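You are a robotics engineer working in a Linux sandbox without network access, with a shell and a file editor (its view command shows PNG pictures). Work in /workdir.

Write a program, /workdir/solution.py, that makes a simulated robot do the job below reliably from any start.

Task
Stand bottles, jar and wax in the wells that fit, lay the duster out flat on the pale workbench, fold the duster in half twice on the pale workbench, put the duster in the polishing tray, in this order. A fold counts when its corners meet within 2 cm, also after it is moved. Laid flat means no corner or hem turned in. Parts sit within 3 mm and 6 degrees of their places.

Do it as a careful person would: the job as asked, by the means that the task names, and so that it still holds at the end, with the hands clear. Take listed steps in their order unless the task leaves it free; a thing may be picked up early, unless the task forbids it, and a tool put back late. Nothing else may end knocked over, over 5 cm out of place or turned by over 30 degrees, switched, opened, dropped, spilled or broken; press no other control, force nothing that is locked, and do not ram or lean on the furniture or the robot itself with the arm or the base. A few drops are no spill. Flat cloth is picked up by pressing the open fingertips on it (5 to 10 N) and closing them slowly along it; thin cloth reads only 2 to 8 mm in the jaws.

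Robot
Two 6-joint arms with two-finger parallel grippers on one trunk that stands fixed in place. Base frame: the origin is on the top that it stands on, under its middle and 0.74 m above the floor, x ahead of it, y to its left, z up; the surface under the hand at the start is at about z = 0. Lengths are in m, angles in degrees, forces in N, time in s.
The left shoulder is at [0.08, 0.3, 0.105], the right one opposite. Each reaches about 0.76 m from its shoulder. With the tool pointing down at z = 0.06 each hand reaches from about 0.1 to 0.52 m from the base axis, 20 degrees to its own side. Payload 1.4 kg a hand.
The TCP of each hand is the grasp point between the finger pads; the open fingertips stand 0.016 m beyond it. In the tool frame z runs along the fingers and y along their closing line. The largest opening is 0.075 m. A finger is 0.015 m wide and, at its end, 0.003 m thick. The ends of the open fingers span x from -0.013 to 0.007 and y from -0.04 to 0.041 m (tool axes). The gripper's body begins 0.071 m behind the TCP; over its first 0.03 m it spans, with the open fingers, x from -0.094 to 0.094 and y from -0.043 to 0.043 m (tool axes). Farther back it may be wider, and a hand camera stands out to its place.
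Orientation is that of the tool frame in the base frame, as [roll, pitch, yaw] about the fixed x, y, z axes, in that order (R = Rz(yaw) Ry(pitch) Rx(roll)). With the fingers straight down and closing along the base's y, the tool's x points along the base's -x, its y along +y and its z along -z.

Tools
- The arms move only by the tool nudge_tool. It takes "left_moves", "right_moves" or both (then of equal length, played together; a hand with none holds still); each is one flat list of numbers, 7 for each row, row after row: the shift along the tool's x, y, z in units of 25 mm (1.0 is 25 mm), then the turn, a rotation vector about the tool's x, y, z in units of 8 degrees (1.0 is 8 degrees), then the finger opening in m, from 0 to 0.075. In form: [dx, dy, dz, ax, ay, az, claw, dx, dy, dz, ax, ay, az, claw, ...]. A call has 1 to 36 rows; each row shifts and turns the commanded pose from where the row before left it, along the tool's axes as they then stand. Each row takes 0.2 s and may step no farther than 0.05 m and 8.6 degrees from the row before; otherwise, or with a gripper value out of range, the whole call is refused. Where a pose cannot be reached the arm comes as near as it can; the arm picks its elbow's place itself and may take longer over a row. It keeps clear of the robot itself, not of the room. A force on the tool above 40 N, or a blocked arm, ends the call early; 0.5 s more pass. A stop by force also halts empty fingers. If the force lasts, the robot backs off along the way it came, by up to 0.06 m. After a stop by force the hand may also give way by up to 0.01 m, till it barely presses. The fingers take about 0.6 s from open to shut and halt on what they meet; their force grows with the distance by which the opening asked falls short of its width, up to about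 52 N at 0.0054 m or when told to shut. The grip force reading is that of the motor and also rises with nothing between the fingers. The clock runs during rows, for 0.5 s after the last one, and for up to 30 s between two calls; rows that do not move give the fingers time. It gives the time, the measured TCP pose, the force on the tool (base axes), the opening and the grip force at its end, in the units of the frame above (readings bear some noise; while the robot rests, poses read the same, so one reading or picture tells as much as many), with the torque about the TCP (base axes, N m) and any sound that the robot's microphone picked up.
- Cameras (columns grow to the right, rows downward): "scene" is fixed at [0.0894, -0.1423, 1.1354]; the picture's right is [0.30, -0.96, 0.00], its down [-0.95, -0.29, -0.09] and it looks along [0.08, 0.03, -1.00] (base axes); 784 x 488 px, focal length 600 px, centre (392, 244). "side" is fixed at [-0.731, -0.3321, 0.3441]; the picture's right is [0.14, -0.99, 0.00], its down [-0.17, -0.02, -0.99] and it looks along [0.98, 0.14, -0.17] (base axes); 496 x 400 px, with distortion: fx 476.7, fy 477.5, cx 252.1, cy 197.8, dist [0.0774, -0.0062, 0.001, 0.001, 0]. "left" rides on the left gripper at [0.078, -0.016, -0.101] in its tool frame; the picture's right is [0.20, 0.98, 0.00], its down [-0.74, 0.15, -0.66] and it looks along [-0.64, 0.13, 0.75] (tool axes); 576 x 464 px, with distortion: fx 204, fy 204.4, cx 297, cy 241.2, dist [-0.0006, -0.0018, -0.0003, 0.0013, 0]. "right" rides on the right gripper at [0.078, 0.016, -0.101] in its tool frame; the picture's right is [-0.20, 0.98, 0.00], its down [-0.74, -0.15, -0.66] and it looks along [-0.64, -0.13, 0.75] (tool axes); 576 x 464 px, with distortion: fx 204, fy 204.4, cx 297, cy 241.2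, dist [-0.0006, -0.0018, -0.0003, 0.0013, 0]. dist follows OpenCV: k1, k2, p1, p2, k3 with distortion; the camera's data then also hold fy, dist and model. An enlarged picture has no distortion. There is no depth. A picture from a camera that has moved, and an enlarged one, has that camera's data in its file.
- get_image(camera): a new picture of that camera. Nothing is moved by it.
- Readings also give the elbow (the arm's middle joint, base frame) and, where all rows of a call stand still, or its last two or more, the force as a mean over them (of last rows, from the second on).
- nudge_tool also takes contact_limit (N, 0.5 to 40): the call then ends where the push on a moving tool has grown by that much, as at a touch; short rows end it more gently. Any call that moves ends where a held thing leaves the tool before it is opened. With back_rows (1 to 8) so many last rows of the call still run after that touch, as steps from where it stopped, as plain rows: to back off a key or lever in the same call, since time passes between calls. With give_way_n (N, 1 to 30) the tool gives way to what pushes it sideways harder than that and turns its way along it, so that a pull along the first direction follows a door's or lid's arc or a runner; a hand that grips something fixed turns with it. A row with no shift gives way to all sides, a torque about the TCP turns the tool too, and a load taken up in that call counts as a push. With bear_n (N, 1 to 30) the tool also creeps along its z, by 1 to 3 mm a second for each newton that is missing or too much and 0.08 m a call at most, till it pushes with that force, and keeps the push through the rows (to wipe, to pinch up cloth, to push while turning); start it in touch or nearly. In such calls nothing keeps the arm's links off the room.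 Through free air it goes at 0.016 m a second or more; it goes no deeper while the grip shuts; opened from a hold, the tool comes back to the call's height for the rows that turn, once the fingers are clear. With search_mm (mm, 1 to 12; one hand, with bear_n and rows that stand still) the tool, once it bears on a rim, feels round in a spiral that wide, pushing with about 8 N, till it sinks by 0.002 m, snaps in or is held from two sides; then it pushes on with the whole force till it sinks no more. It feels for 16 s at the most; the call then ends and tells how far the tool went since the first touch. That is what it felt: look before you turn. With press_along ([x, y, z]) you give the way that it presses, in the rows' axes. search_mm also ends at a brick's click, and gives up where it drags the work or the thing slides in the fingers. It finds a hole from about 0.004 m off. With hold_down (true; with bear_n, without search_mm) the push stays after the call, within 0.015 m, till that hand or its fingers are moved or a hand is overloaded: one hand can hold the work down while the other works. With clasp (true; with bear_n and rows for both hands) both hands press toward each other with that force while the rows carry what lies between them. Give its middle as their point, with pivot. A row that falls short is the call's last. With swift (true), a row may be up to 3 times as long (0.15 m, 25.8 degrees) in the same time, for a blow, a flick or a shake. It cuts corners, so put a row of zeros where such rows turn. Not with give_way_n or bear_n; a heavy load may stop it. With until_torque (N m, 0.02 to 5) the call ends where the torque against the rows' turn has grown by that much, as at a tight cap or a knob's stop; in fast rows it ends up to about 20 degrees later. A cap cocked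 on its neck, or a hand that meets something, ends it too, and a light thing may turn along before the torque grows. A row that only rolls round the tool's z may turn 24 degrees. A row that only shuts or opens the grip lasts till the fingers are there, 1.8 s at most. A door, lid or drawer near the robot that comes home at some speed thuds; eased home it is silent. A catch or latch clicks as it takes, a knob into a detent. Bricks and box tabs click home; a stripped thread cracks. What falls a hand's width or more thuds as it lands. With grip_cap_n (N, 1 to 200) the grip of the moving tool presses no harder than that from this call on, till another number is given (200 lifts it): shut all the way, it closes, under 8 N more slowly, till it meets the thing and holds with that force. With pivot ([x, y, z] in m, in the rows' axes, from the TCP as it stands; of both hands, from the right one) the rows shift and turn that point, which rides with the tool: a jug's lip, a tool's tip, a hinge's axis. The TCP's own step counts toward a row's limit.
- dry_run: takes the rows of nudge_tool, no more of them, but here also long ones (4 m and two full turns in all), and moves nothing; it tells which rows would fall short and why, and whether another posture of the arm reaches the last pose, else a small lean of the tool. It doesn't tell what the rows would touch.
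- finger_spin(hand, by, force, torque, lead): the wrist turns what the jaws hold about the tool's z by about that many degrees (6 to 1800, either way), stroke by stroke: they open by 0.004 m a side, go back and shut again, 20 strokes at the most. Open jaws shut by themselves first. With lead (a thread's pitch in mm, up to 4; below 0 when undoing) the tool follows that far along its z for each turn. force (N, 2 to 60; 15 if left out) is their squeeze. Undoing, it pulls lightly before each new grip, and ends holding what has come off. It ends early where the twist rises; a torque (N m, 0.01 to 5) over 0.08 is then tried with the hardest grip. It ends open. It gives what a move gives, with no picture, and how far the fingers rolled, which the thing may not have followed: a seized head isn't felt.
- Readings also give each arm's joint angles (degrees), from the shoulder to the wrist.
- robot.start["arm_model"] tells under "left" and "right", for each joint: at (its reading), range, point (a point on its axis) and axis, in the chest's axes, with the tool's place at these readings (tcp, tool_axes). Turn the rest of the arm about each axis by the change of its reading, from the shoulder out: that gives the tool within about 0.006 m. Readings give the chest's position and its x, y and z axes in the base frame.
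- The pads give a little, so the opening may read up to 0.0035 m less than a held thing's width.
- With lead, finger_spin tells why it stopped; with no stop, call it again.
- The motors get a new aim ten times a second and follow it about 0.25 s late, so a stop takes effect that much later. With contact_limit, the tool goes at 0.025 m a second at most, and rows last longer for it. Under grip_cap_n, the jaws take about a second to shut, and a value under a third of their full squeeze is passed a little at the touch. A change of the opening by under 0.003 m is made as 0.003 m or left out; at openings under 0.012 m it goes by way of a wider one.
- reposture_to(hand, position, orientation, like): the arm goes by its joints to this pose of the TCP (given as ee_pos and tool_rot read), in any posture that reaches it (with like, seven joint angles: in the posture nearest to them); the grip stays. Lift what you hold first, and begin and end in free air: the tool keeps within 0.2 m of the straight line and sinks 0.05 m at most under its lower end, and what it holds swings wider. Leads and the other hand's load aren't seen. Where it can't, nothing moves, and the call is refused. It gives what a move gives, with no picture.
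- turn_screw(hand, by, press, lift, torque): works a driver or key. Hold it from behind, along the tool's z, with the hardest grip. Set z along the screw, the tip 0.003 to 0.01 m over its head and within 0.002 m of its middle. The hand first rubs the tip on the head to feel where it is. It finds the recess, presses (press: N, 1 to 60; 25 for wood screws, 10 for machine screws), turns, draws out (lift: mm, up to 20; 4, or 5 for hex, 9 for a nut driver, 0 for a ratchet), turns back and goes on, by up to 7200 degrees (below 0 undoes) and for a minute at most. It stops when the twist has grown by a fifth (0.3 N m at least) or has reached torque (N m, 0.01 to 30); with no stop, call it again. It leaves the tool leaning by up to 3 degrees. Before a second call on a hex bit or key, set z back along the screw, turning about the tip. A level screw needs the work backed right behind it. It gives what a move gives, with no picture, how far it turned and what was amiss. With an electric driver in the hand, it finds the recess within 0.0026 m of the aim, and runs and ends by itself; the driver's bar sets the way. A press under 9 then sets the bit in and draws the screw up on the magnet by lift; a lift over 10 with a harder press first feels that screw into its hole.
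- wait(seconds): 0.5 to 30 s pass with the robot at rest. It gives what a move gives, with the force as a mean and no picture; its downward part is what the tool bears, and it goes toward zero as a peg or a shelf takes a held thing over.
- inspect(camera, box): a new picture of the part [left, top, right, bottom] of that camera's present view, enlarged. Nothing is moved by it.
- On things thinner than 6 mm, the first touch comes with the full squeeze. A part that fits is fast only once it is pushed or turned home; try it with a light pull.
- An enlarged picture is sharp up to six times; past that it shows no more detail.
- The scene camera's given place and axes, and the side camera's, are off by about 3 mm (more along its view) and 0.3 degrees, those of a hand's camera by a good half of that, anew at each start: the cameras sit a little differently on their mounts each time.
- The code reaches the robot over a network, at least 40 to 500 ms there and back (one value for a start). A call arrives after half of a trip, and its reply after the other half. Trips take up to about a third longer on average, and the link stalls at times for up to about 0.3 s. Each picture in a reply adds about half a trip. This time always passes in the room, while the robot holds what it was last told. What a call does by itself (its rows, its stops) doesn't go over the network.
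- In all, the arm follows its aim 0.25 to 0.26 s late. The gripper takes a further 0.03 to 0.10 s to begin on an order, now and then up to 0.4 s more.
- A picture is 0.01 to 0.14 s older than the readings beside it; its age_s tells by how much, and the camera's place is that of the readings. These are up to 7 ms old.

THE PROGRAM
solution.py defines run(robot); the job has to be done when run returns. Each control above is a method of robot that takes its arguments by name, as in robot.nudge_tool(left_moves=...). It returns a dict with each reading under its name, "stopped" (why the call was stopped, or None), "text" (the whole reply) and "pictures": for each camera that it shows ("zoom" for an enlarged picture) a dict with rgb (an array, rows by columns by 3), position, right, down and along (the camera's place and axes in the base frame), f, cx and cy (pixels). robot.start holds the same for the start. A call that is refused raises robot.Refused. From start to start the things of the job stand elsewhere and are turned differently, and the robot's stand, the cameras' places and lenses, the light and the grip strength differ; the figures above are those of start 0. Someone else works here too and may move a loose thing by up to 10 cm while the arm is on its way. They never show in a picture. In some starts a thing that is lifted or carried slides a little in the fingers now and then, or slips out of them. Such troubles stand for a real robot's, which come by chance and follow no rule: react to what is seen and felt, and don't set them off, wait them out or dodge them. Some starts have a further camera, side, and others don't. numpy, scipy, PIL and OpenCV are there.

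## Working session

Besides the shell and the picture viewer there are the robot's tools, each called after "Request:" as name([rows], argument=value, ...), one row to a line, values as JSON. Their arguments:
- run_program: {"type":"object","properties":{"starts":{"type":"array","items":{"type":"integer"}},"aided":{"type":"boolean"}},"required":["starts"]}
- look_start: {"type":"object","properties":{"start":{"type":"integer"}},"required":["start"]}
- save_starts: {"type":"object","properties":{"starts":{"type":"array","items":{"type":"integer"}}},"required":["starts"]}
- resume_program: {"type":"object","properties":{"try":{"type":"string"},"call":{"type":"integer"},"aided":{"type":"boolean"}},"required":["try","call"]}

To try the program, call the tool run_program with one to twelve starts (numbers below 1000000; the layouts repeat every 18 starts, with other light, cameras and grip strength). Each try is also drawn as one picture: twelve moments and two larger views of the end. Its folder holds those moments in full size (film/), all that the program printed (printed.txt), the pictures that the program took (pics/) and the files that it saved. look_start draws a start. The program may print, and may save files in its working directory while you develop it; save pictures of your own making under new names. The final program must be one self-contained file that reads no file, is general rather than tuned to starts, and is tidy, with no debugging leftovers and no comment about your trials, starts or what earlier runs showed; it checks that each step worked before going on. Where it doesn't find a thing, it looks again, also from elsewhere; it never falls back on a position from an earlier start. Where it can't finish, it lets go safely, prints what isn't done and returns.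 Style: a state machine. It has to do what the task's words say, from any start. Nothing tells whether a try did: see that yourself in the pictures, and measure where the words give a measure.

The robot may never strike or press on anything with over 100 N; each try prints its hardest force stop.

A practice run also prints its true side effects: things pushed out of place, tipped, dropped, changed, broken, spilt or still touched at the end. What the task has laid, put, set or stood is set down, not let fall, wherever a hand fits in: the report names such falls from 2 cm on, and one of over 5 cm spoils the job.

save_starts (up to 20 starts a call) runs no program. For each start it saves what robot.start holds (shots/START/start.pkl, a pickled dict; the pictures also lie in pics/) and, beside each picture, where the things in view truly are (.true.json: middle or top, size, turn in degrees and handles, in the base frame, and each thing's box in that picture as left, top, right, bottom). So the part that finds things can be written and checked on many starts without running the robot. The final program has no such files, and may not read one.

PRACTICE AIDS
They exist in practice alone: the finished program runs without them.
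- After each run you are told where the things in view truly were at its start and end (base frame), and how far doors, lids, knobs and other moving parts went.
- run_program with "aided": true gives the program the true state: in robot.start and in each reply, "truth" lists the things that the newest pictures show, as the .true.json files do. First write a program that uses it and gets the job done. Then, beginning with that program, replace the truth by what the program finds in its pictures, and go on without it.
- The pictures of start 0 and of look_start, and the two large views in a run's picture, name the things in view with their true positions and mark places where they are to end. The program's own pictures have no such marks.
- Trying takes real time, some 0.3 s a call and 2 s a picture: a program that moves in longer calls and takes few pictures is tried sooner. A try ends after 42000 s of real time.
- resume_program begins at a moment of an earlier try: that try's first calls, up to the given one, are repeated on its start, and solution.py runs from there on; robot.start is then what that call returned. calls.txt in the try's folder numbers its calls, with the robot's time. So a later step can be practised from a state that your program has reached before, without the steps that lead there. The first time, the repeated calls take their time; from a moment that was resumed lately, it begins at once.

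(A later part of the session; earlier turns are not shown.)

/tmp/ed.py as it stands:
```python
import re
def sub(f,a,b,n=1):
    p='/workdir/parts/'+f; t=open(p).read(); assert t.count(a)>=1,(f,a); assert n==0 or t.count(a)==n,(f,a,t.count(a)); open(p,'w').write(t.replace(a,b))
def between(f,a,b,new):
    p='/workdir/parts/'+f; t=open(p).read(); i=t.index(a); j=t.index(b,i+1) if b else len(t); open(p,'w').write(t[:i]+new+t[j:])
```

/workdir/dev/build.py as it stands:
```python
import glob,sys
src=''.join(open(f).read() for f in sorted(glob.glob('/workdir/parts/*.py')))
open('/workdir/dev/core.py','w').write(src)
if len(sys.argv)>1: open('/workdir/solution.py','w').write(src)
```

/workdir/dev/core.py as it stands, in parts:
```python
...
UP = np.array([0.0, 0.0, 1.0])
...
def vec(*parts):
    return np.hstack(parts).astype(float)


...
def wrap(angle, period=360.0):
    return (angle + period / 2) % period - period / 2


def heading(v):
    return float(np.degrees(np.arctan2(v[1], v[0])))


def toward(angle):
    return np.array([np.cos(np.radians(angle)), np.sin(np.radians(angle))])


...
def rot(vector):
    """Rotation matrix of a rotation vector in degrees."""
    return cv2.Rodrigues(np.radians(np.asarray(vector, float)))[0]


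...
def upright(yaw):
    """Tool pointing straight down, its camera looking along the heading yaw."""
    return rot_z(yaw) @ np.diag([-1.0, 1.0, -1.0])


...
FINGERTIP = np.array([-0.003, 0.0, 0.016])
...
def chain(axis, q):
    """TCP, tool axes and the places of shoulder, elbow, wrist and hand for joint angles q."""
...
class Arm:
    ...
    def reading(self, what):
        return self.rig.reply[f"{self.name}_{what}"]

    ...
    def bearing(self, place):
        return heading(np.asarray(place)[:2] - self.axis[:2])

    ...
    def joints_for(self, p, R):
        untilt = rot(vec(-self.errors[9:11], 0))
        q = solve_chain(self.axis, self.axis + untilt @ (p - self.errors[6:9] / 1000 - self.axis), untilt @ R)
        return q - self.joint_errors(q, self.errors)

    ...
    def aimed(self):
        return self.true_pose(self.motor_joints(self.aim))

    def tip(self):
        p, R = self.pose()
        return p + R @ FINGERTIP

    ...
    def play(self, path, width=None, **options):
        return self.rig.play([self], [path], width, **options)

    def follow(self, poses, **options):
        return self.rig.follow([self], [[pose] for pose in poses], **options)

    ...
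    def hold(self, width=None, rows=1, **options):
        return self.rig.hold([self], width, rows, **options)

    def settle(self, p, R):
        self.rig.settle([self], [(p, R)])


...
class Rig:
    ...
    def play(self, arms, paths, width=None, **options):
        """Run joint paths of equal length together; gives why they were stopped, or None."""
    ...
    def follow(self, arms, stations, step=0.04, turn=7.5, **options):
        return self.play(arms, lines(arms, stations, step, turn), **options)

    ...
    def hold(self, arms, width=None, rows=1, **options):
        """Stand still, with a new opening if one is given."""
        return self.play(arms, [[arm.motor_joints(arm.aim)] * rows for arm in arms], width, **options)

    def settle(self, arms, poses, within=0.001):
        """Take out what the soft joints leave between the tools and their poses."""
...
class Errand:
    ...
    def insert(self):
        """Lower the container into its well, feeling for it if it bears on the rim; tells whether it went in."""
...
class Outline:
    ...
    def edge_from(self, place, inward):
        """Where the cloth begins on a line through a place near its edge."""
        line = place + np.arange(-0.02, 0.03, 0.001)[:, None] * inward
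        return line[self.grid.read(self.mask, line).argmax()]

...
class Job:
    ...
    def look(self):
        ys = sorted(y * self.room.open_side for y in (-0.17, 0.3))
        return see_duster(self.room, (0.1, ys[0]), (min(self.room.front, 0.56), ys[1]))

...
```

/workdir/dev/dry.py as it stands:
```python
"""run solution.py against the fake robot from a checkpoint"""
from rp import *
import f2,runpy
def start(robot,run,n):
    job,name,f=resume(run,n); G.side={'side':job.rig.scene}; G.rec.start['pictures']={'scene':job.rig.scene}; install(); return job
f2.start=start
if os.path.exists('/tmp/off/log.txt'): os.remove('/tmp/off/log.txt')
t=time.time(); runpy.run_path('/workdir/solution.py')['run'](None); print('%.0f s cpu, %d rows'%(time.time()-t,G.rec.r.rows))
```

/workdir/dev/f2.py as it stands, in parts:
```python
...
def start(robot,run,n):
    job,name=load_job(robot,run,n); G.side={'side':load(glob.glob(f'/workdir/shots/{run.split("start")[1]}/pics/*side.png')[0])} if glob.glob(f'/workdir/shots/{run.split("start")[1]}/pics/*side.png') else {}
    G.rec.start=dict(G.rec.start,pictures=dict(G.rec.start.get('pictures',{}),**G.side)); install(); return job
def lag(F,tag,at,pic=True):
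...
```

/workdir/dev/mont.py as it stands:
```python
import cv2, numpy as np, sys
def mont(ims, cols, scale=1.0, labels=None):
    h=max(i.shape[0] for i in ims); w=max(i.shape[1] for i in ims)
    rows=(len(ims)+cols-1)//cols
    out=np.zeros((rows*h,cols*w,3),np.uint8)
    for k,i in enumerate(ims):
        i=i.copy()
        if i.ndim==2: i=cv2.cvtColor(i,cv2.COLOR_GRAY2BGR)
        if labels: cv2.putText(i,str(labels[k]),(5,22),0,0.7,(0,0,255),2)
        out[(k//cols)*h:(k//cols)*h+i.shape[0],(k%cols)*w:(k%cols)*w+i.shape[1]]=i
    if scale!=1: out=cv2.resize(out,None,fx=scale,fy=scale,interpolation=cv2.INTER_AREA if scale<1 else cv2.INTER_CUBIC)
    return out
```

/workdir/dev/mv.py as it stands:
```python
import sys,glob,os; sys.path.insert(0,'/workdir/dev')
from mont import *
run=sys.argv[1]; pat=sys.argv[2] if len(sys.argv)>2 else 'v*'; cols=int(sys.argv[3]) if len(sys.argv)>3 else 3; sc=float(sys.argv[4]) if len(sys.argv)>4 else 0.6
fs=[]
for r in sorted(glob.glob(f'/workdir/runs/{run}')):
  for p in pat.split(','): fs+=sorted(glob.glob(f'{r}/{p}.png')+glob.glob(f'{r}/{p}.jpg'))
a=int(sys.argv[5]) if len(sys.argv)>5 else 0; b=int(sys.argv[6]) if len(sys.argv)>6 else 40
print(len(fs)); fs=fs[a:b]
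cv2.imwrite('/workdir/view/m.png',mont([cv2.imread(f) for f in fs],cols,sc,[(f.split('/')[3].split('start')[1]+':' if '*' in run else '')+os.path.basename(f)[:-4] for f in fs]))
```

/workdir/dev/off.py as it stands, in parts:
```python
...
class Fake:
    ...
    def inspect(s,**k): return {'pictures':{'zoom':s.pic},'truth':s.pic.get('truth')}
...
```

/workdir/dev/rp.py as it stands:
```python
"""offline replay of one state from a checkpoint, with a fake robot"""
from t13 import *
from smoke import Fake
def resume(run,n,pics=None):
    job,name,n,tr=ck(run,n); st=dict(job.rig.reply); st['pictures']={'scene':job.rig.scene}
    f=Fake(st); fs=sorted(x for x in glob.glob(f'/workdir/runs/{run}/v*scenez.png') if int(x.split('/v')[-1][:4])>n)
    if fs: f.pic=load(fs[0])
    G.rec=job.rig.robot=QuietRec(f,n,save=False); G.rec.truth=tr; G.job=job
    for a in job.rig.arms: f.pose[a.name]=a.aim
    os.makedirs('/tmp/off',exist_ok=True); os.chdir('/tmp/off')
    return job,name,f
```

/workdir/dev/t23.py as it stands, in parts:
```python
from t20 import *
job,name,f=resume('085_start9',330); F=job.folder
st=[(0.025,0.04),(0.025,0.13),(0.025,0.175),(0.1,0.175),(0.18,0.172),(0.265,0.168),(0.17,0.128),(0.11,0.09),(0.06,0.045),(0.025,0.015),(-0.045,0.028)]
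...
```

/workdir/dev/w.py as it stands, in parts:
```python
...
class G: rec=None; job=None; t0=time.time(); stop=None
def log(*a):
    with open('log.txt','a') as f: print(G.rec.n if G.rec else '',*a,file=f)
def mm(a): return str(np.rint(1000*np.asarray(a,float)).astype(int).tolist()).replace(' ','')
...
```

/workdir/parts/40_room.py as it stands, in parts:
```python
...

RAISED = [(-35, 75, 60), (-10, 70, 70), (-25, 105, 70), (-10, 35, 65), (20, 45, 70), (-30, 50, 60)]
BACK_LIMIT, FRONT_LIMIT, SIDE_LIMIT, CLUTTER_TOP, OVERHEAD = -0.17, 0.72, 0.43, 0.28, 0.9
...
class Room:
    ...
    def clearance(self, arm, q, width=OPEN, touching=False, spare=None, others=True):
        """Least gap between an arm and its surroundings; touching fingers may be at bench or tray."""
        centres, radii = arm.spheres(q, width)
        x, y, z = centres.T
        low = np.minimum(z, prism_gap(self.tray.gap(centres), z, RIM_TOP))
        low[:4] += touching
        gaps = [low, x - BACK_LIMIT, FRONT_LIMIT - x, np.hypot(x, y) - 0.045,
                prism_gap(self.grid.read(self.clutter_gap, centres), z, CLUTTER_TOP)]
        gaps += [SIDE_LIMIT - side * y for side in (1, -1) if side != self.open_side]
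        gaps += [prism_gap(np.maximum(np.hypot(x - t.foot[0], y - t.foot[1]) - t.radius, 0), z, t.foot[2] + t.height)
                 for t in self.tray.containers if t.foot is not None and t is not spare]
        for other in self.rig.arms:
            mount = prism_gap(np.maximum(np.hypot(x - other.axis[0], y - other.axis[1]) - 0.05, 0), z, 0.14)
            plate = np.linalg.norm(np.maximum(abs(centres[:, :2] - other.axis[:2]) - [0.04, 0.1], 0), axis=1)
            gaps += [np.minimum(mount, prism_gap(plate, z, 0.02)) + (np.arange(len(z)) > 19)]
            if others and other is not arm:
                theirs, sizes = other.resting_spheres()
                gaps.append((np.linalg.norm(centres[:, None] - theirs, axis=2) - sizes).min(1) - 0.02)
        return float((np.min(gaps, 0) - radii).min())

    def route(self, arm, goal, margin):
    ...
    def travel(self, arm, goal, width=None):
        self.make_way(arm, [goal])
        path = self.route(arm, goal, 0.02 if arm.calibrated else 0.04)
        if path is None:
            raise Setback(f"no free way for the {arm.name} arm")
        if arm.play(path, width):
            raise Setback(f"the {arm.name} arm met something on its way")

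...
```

View /workdir/view/m.png

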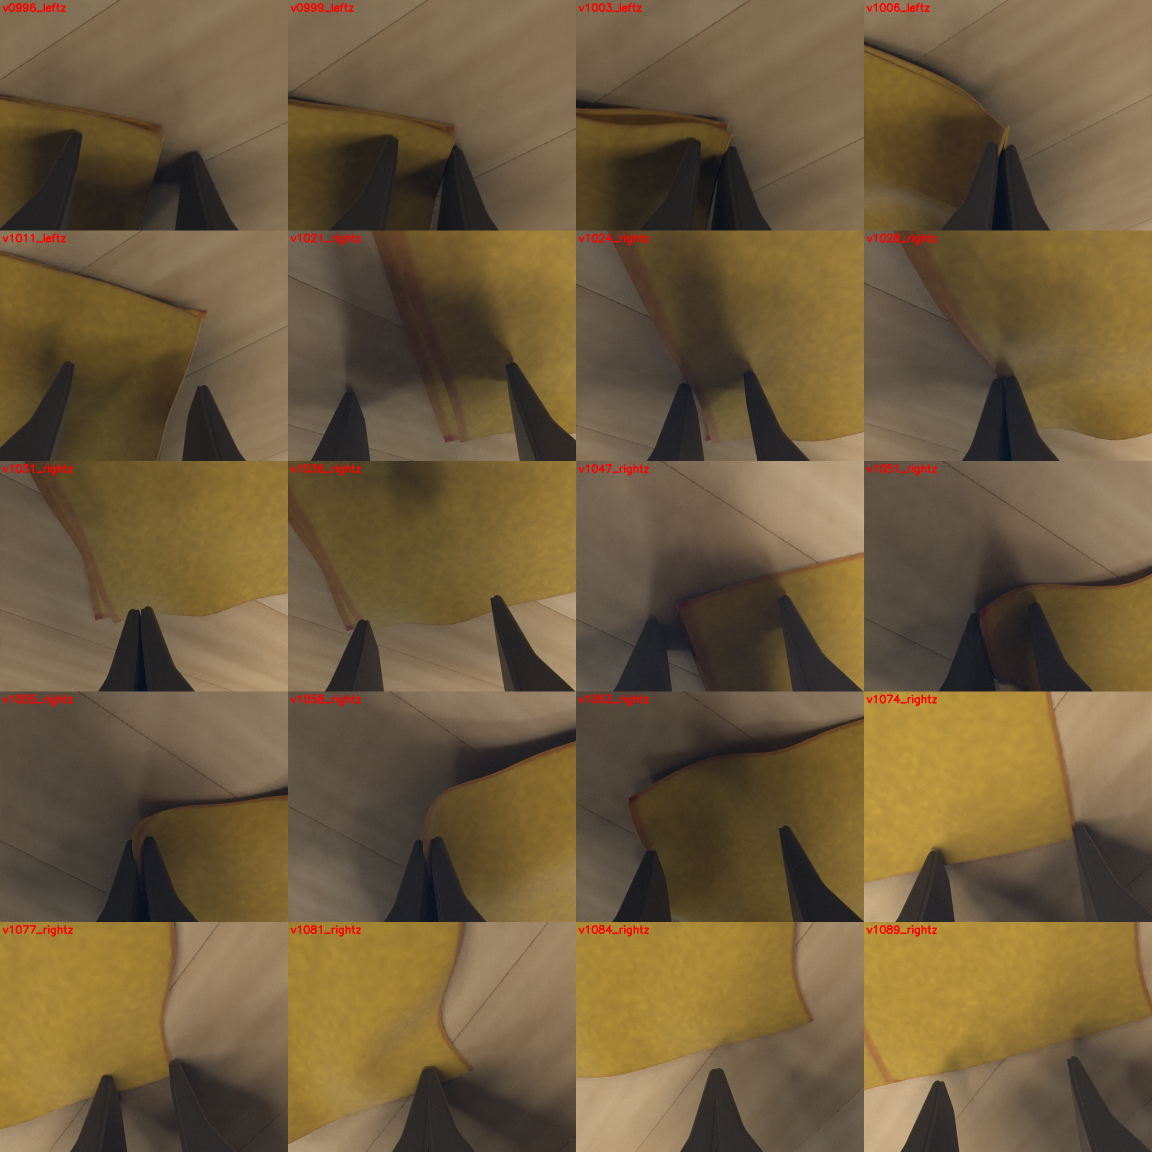

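```bash
cd /workdir
cat > /tmp/e.py <<'E'
import sys; sys.path.insert(0,'/workdir/dev')
from ed import *
sub('40_room.py',"(-30, 50, 60)]","(-25, 55, 65)]")
sub('40_room.py',"""        return float((np.min(gaps, 0) - radii).min())
""","""        wrist_ahead = (chain(arm.axis, q)[2][3] - arm.axis)[:2] @ toward(q[0])
        return float(min((np.min(gaps, 0) - radii).min(), wrist_ahead - 0.005))
""")
E
python3 /tmp/e.py; python3 dev/build.py
cat > dev/f3.py <<'E'
from f2 import *
def epose(place,inward,yaw,depth,w,h,z):
    """inner fingertip depth inside the edge at height z; outer fingertip h higher, w away"""
    a=np.degrees(np.arcsin(np.clip(h/max(w,0.013),-.6,.6)))
    R=rot(np.cross(vec(inward,0),UP)*-a)@upright(yaw); out=R@upright(yaw).T@vec(-inward,0)
    return vec(place+depth*inward,z)+out*w/2-R@FINGERTIP,R
def zoom(F,arm,tag):
    c=G.rec.r.inspect(camera=arm.name,box=[215,135,385,265]); G.rec.n+=1; im=c['pictures']['zoom']['rgb'][...,::-1].copy(); im=cv2.resize(im,(340,260),interpolation=cv2.INTER_AREA)
    cv2.putText(im,tag+' %.1f'%(1000*arm.reading('width')),(3,14),0,0.45,(255,255,255),1); cv2.imwrite(f'z{G.rec.n:04d}.png',im)
def edge_grip(F,arm,place,inward,depth,profile,force,tag,pics=True,travel=True):
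    """profile: [(w,h)] knots; rows 3 mm apart"""
    yaw=min((heading(inward)+s for s in(90,-90)),key=lambda y:abs(wrap(y-arm.bearing(place)))); w0,h0=profile[0]
    P=lambda w,h,z:epose(place,inward,yaw,depth,w,h,z)
    if arm.tip()[2]>0.1: F.room.travel(arm,arm.joints_for(*P(w0,h0,0.05)),w0)
    arm.follow([P(w0,h0,0.024)],step=0.02,width=w0); arm.settle(*P(w0,h0,0.024)); arm.follow([P(w0,h0,0.01)],step=0.008)
    down=(P(w0,h0,0)[1].T@-UP).tolist()
    def press(rows):
        p,R=arm.aimed(); z=p[2]-P(*press.last,0)[0][2]; press.last=rows[-1]
        for _ in range(3):
            if not F.rig.play([arm],[[arm.joints_for(*P(w,h,z)) for w,h in rows]],[w for w,h in rows],bear_n=force,press_along=down): break
            rows=rows[abs(np.array(rows)[:,0]-arm.reading('width')).argmin():]
    press.last=profile[0]; ws=np.arange(w0,0.0129,-0.0031); hs=np.interp(-ws,[-k[0] for k in profile],[k[1] for k in profile])
    press([profile[0]]*9+[r for r in zip(ws,hs) for _ in range(2)])
    if pics: zoom(F,arm,tag)
    press([(0,hs[-1])]*4); arm.hold(rows=2,grip_cap_n=40)
    arm.follow([P(0,0,0.035)],step=0.01,grip_cap_n=200); zoom(F,arm,tag); log(tag,mm(place),arm.reading('width'))
    return P
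def drop(arm,P,w):
    arm.follow([P(0,0,0.008)],step=0.01); arm.hold(w,2); arm.follow([P(0,0,0.035)],step=0.015)
E
cat > solution.py <<'E'
import sys; sys.path.insert(0,'/workdir/dev')
import f2
from f3 import *
def run(robot):
    job=f2.start(robot,'085_start9',330); F=job.folder; arm=F.near
    fam={'a':(0.022,[(0.031,-0.002),(0.013,-0.002)],8),
         'b':(0.024,[(0.033,-0.002),(0.021,-0.002),(0.013,0.003)],8),
         'c':(0.032,[(0.041,-0.002),(0.028,-0.002),(0.013,0.004)],8),
         'd':(0.046,[(0.055,-0.002),(0.013,-0.002)],8)}
    for names,ys in(('abcd',(-0.04,0.02,0.08,0.14)),('cdab',(-0.03,0.03,0.09,0.15))):
        o=job.look()
        for n,y in zip(names,ys):
            place=o.edge_from(vec(0.38,y),vec(-1,0)); d,prof,f=fam[n]
            P=edge_grip(F,arm,place,vec(-1,0),d,prof,f,f'{n} y{y}'); drop(arm,P,0.03)
    job.look()
E
dev/py dev/dry.py; cat /tmp/off/log.txt | cut -c1-150 | tail -5
```

```text
333 see [[374,205,1],[373,-152,1],[374,-155,4],[374,199,6]] 0.51 top 0.006 share 0.50 [353,176,356,176] stray 5 whole 1 [357, 360, 7, 4, 351, 354]
Traceback (most recent call last):
  File "/workdir/dev/dry.py", line 8, in <module>
    t=time.time(); runpy.run_path('/workdir/solution.py')['run'](None); print('%.0f s cpu, %d rows'%(time.time()-t,G.rec.r.rows))
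                   ~~~~~~~~~~~~~~~~~~~~~~~~~~~~~~~~~~~~~~~~~~~~~^^^^^^
  File "/workdir/solution.py", line 14, in run
    P=edge_grip(F,arm,place,vec(-1,0),d,prof,f,f'{n} y{y}'); drop(arm,P,0.03)
  File "/workdir/dev/f3.py", line 14, in edge_grip
    if arm.tip()[2]>0.1: F.room.travel(arm,arm.joints_for(*P(w0,h0,0.05)),w0)
                         ~~~~~~~~~~~~~^^^^^^^^^^^^^^^^^^^^^^^^^^^^^^^^^^^^^^^
  File "/workdir/dev/core.py", line 860, in travel
    if arm.play(path, width):
       ~~~~~~~~^^^^^^^^^^^^^
  File "/workdir/dev/core.py", line 350, in play
    return self.rig.play([self], [path], width, **options)
           ~~~~~~~~~~~~~^^^^^^^^^^^^^^^^^^^^^^^^^^^^^^^^^^
  File "/workdir/dev/core.py", line 391, in play
    raise Setback("a pose on the way is out of reach")
core.Setback: a pose on the way is out of reach
```

```bash
cd /workdir; sed -i "s/(-0.04,0.02,0.08,0.14)/(0.01,0.06,0.11,0.16)/; s/(-0.03,0.03,0.09,0.15)/(0.02,0.07,0.12,0.165)/" solution.py; dev/py dev/dry.py; cat /tmp/off/log.txt | cut -c1-150 | tail -5
```

```text
1 s cpu, 480 rows
390 c y0.02 [379,20] 0.0019
402 d y0.07 [379,70] 0.0019
413 a y0.12 [379,120] 0.0019
424 b y0.165 [378,165] 0.0019
429 see [[374,205,1],[373,-152,1],[374,-155,4],[374,199,6]] 0.51 top 0.006 share 0.50 [353,176,356,176] stray 5 whole 1 [357, 360, 7, 4, 351, 354]
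```

Request:
resume_program(try="085_start9", call=330, aided=true)

```text
start 9: the program ran to its end; ended at 794 s after 109 calls; force stops 0; side effects: none; picture: runs/095_start9/film.png
truly, at the start (base frame, m): polishing tray middle [0.243, -0.012, 0.014], turned 29.0 degrees; shellac bottle middle [0.284, 0.028, 0.054], turned 29.0 degrees; oil bottle middle [0.244, -0.119, 0.046], turned 29.0 degrees; pumice jar middle [0.323, -0.065, 0.034], turned 29.0 degrees; wax stick middle [0.201, -0.029, 0.044], turned 29.0 degrees; duster middle [0.294, 0.571, 0.017], its own corners [[0.241, 0.458, 0.001], [0.215, 0.587, 0.001], [0.411, 0.645, 0.001], [0.406, 0.59, 0.001]], 27% lying open; pale workbench top [0.16, 0.345, 0.0], turned -90.0 degrees; polishing tray top [0.26, -0.043, 0.006], turned 29.0 degrees
truly, at the end (base frame, m): polishing tray middle [0.279, -0.295, 0.014], turned 90.0 degrees; shellac bottle middle [0.162, -0.38, 0.054], turned 61.0 degrees; oil bottle middle [0.162, -0.325, 0.046], turned 78.0 degrees; pumice jar middle [0.162, -0.265, 0.034], turned 86.0 degrees; wax stick middle [0.162, -0.205, 0.044], turned 97.0 degrees; duster middle [0.294, 0.033, 0.004], its own corners [[0.38, 0.152, 0.001], [0.384, -0.133, 0.001], [0.385, -0.131, 0.005], [0.365, 0.155, 0.006]], 45% lying open; pale workbench top [0.16, 0.345, 0.0], turned -90.0 degrees; polishing tray top [0.315, -0.295, 0.006], turned 90.0 degrees
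```

```bash
cd /workdir; cut -c1-170 runs/095_start9/log.txt; python3 dev/mv.py 095_start9 'z*' 4 1
```

```text
333 see [[374,205,1],[373,-152,1],[374,-155,4],[374,199,6]] 0.51 top 0.006 share 0.50 [176,356,176,353] stray 5 whole 1 [357, 360, 7, 4, 351, 354]
343 a y0.01 [379,10] 0.0016
355 b y0.06 [379,60] 0.0022
367 c y0.11 [379,110] 0.0029
380 d y0.16 [378,160] 0.0022
385 see [[364,150,1],[384,-138,1],[385,-141,3],[356,181,1]] 0.47 top 0.03 share 0.45 [358,182,332,154] stray 21 whole 1 [288, 291, 32, 3, 320, 323]
395 c y0.02 [382,20] 0.0022
409 d y0.07 [378,70] 0.0029
421 a y0.12 [355,120] 0.0022
434 b y0.165 [363,165] 0.0019
439 see [[380,152,1],[384,-133,1],[385,-131,5],[365,155,6]] 0.45 top 0.025 share 0.43 [355,185,333,136] stray 19 whole 1 [285, 283, 16, 4, 288, 286]
16
```

View /workdir/view/m.png

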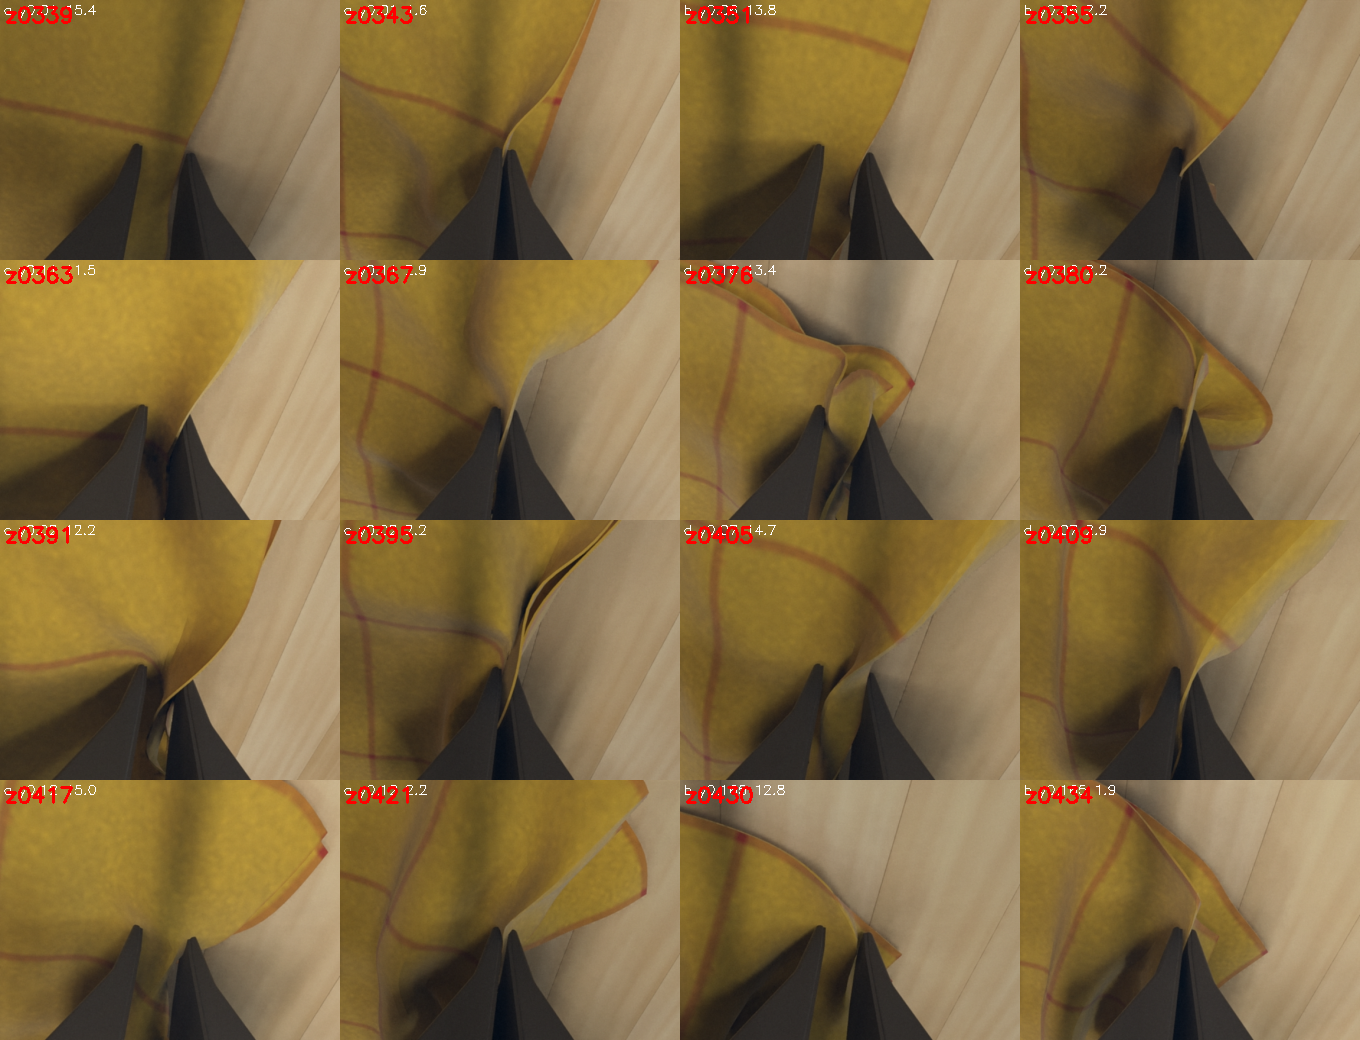

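```bash
cd /workdir; wc -l parts/*.py; cat parts/85_fold.py
```

```text
   162 parts/10_base.py
   275 parts/20_arm.py
   322 parts/30_tray.py
   239 parts/40_room.py
   123 parts/50_slide.py
   176 parts/55_wells.py
   191 parts/60_cloth.py
   187 parts/70_hands.py
   174 parts/80_spread.py
   210 parts/85_fold.py
   158 parts/90_job.py
  2217 total
# ------------------------------------------- folding the duster and putting it away

HALF, HEM_DEPTH, PACKET = SIDE / 2, 0.03, 0.002
STRIP_X, FOLD_EDGE_Y = 0.215, 0.01
ROLLING, STEADY, FREE, FIXED = (3, 4, 14), (3, 8, 4), (10, 10, 10), (0.01, 0.01, 0.01)


def is_flat(outline):
    return outline.share > 0.92 and Sheet(outline).fits(SIDE, SIDE, 0.012, 0.012, 0.009)


def is_strip(outline):
    return Sheet(outline).fits(SIDE, HALF, 0.012, 0.009, 0.01)


def is_packet(outline):
    return Sheet(outline).fits(HALF, HALF, 0.016, 0.012, 0.012)


class Wish:
    """Where a hand's fingertips are to be, and the tool axes liked there.

    Give tells how readily the hand turns away from these: about the vertical, the closing line and the tool's x.
    """

    def __init__(self, arm, place, R, width=0.0, give=ROLLING):
        self.arm, self.place, self.R, self.width, self.give = arm, place, R, width, np.array(give, float)

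    def pitched(self, angle):
        """The turns that swing the fingertips outward by about that angle."""
        turn = self.R.T @ vec(toward(self.arm.bearing(self.place) - 90), 0) * angle
        return vec(0, turn[1], turn[0]) / self.give * (self.give > 1)

    def pose(self, turns):
        a, b, c = turns * self.give
        R = rot_z(a) @ self.R @ rot_y(b) @ rot_x(c)
        return self.place - R @ FINGERTIP, R


def grant(room, stations):
    """For each station's wishes, the nearest poses that the arms can take side by side."""
    def lacks(wishes, turns):
        parts, balls = [], []
        for wish, own in zip(wishes, turns.reshape(-1, 3)):
            q = wish.arm.joints_for(*wish.pose(own))
            gap = room.clearance(wish.arm, q, wish.width, touching=True, others=False)
            parts += [6 - np.minimum(q - JOINT_LOW, JOINT_HIGH - q), 7 - 1000 * gap]
            balls.append(wish.arm.spheres(q, wish.width))
        return np.maximum(vec(*parts, 32 - 1000 * ball_gap(*balls) if len(balls) == 2 else 0), 0)

    def best(wishes, firsts):
        fits = [least_squares(lambda x: vec(x - 5, 3 * lacks(wishes, x - 5)), first + 5, max_nfev=60, xtol=1e-4, ftol=1e-3)
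                for first in firsts]
        return min(fits, key=lambda fit: fit.cost).x - 5

    course, turns, random = [], None, np.random.default_rng(0)
    for wishes in stations:
        if turns is not None:
            turns = best(wishes, [turns])
        if turns is None or lacks(wishes, turns).max() > 1:
            turns = best(wishes, [vec(*(wish.pitched(angle) for wish in wishes)) + random.normal(0, 1, 3 * len(wishes))
                                  for angle in range(0, 56, 5)])
        if lacks(wishes, turns).max() > 3:
            raise Setback(f"the hands cannot get to {np.round(wishes[0].place, 2)}")
        course.append([wish.pose(own) for wish, own in zip(wishes, turns.reshape(-1, 3))])
    return course


class Folder:
    """Folds the duster by lifting it along the line of the fold and laying it down, and draws it into the tray."""

    def __init__(self, hands):
        self.hands, self.room, self.rig = hands, hands.room, hands.rig
        self.side = self.room.open_side
        self.near, self.far = self.rig.arms[::self.side]

    def fold_sheet(self, outline):
        """The first fold: it leaves a strip that lies across the robot's front with its open edge away."""
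        hands, arms = self.hands, self.rig.arms
        right, left = Sheet(outline).ends(vec(0, 1))
        along = unit(left - right)
        spots = outline.on_check_line(left - 0.015 * along, -along), outline.on_check_line(right + 0.015 * along, along)
        turn, span = heading(spots[0] - spots[1]) - 90, dist(*spots) + 0.004
        pinches = hands.together(*(hands.pinches(arm, spot, turn - 90 * arm.side, PINCH) for arm, spot in zip(arms, spots)))
        if pinches is None:
            raise Setback("the middles of the duster's sides are out of reach")
        hands.take(pinches)
        hands.carry(arms, [bar(np.mean(spots, 0), 0.19, span, (-90, 90), turn)], 0.02)
        stations = (0.29, 0.19), (0.3, 0.16), (0.12, 0.07), (0.05, 0.025), (0, 0.008)
        hands.carry(arms, [bar(vec(STRIP_X + x, 0.025 * self.side), z, span, (-90, 90)) for x, z in stations])
        hands.let_go(arms, 0.02)

    def come_over(self, pinch, height):
        """Bring a hand over its spot, from the side if the other already holds the cloth and has to tilt away."""
        arm, other = pinch.arm, self.rig.other(pinch.arm)
        approach, neighbour = [(0, 0.065)], []
        if other.holding:
            place = vec(other.tip()[:2], 0.025)
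            aside = grant(self.room, [[Wish(other, place, upright(other.attitude[0])),
                                       Wish(arm, vec(pinch.spot, 0.012), pinch.R, pinch.width, FIXED)]])[0][0]
            other.follow([aside], step=0.015)
            other.settle(*aside)
            approach, neighbour = [(0, 0.05), (0.03, 0.07), (0.08, 0.09)], [Wish(other, place, aside[1], give=FIXED)]
        wishes = [Wish(arm, vec(pinch.spot + [0, arm.side * y], z), pinch.R, pinch.width, FREE) for y, z in approach]
        first, *rest = [poses[0] for poses in grant(self.room, [[wish, *neighbour] for wish in wishes])[::-1]]
        self.room.travel(arm, arm.joints_for(*first), pinch.width)
        if arm.follow([*rest, pinch.pose(height)], step=0.015):
            raise Setback("the fingers met something on their way down")
        arm.settle(*pinch.pose(height))

    def upright_pinch(self, arm, spot, yaw, width, **options):
        for lean in sorted(range(-12, 13, 3), key=abs):
            pinch = Pinch(arm, spot, yaw, lean, width, **options)
            if slack(arm.joints_for(*pinch.pose(0.022))) > 3:
                return pinch
        raise Setback(f"the {arm.name} hand cannot stand upright on the duster")

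    def ruck(self, pinch, strokes):
        """Take both layers: strokes make them stand up between the fingers, which then close clear of the bench."""
        hands, arm = self.hands, pinch.arm
        self.come_over(pinch, 0.017)
        for end in strokes:
            arm.hold(OPEN, 3)
            arm.follow([pinch.pose(0.0065)], step=0.008)
            hands.stroke([pinch], closing(OPEN, end, 0.005), 8)
            arm.follow([pinch.pose(0.023)] * 2, step=0.008)
        for aside in (0.005, -0.01, 0.005, 0):
            widths = vec(np.arange(arm.width - 0.004, 0.0125, -0.004), 0, 0, 0)
            arm.hold(widths, len(widths))
            hands.clamp([pinch], 0.0)
            if arm.reading("width") < 0.005 or not aside:
                break
            arm.hold(0.025, 2)
            arm.shift(vec(0, aside, 0))

    def grip_hem(self, pinch):
        """Take an edge of the packet, one finger on the bench and one on the cloth."""
        self.come_over(pinch, 0.022)
        pinch.arm.follow([pinch.pose(0.011)], step=0.008)
        self.hands.stroke([pinch], closing(pinch.width), 6)
        self.hands.clamp([pinch], 0.012)

    def abreast(self, x, span, stations, near_give=ROLLING):
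        """The poses of both hands, one behind the other along x, for stations (y, z, opening)."""
        hands = [(arm, x + span / 2, near_give) if arm is self.near else (arm, x - span / 2, ROLLING) for arm in self.rig.arms]
        return grant(self.room, [[Wish(arm, vec(own_x, self.side * y, z), upright(0), width, give) for arm, own_x, give in hands]
                                 for y, z, width in stations])

    def release(self, course, width):
        """Open the fingers while moving on, so that the held edge drops ahead."""
        arms = self.rig.arms
        paths = lines(arms, course, 0.006, 7.5)
        self.rig.play(arms, paths, np.minimum(0.013 + 0.01 * np.arange(len(paths[0])), width))
        for arm in arms:
            arm.holding = False

    def fold_strip(self, outline):
        """The second fold: it leaves a packet with the new fold toward the tray."""
        arms = self.rig.arms
        closed, loose = Sheet(outline).ends(vec(1, 0))
        across = unit(loose - closed)
        outer = self.upright_pinch(self.near, loose - 0.018 * across, heading(across), OPEN)
        inner = self.upright_pinch(self.far, closed + 0.022 * across, heading(across), OPEN)
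        (x, y), span = (outer.spot + inner.spot) / 2 * [1, self.side], dist(outer.spot, inner.spot) + 0.003
        lift = [(y, z, 0) for z in (0.04, 0.08, 0.13, 0.175)]
        out = [(0.1, 0.175, 0), (0.18, 0.172, 0), (0.265, 0.168, 0)]
        lay = [(0.26, 0.153, 0), (0.17, 0.128, 0), (0.11, 0.09, 0), (0.06, 0.045, 0), (0.025, 0.015, 0)]
        leave = [(0.01, 0.02, 0.03), (-0.02, 0.022, 0.03), (-0.045, 0.028, 0.03), (-0.05, 0.07, 0.03)]
        course = self.abreast(x, span, lift + out + lay + leave, STEADY)
        self.ruck(inner, (0.045, 0.022))
        self.ruck(outer, (0.022,))
        for poses, step in ((course[:4] + course[3:4] * 3, 0.02), (course[4:7] + course[6:7] * 3, 0.025), (course[7:-4], 0.017)):
            self.hands.run(arms, lines(arms, poses, step, 7.5))
        self.release(course[-4:], 0.03)

    def loading_place(self, sheet):
        """Where the tray stands to take the packet, and the x of the middle of its free floor there."""
        yaw = self.room.tray.yaw + wrap(90 - self.room.tray.yaw, 180)
        offset = (rot_z(yaw)[:2, :2] @ FREE_FLOOR)[0]
        return vec(0.3 - 0.6 * offset, sheet.ends(vec(0, self.side))[0][1] - 0.155 * self.side, yaw), 0.3 + 0.4 * offset

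    def misplacement(self, sheet):
        """The way from where the packet lies to where both hands best reach its fold and the tray can come alongside."""
        return vec(self.loading_place(sheet)[1] - sheet.middle[0], self.side * FOLD_EDGE_Y - sheet.ends(vec(0, self.side))[0][1])

    def push_packet(self, sheet):
        pinch = next(self.hands.pinches(self.near, sheet.middle, 0, OPEN, self.misplacement(sheet)), None)
        if pinch is None:
            raise Setback("the folded duster is out of reach")
        self.hands.push([pinch])

    def draw_into_tray(self, outline):
        """Take the packet by its fold, draw it over the rim, and lay it on the tray's floor."""
        corners = Sheet(outline).corners
        inner, outer = sorted(corners[np.argsort(self.side * corners[:, 1])[:2]], key=lambda corner: corner[0])
        along, width = unit(outer - inner), HEM_DEPTH + 0.007
        inward = self.side * toward(heading(along) + 90)
        pinches = [self.upright_pinch(arm, outline.edge_from(place, inward) + (HEM_DEPTH - width / 2) * inward, heading(along),
                                      width, drift=inward * width / 2, step=PACKET)
                   for arm, place in ((self.near, outer - 0.021 * along), (self.far, inner + 0.021 * along))]
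        (x, y), span = (pinches[0].end + pinches[1].end) / 2 * [1, self.side], dist(pinches[0].end, pinches[1].end) + 0.002
        goal_x, end = self.room.tray.to_base(vec(FREE_FLOOR, 0))[:2] * [1, self.side] - [0, 0.068]
        lift = self.abreast(x, span, [(y + 0.003, 0.03, 0), (y + 0.01, 0.06, 0)])
        draw = [(stop, 0.065, 0) for stop in np.linspace(y - 0.03, end + 0.03, 5)] + [(end + 0.008, 0.04, 0), (end, 0.024, 0)]
        course = self.abreast(goal_x, span, draw + [(end - 0.01, 0.034, 0.026), (end - 0.02, 0.05, 0.026), (end - 0.02, 0.09, 0.026)])
        for pinch in pinches:
            self.grip_hem(pinch)
        self.hands.run(self.rig.arms, lines(self.rig.arms, lift + course[:-3], 0.015, 7.5))
        self.release(course[-3:], 0.026)
```

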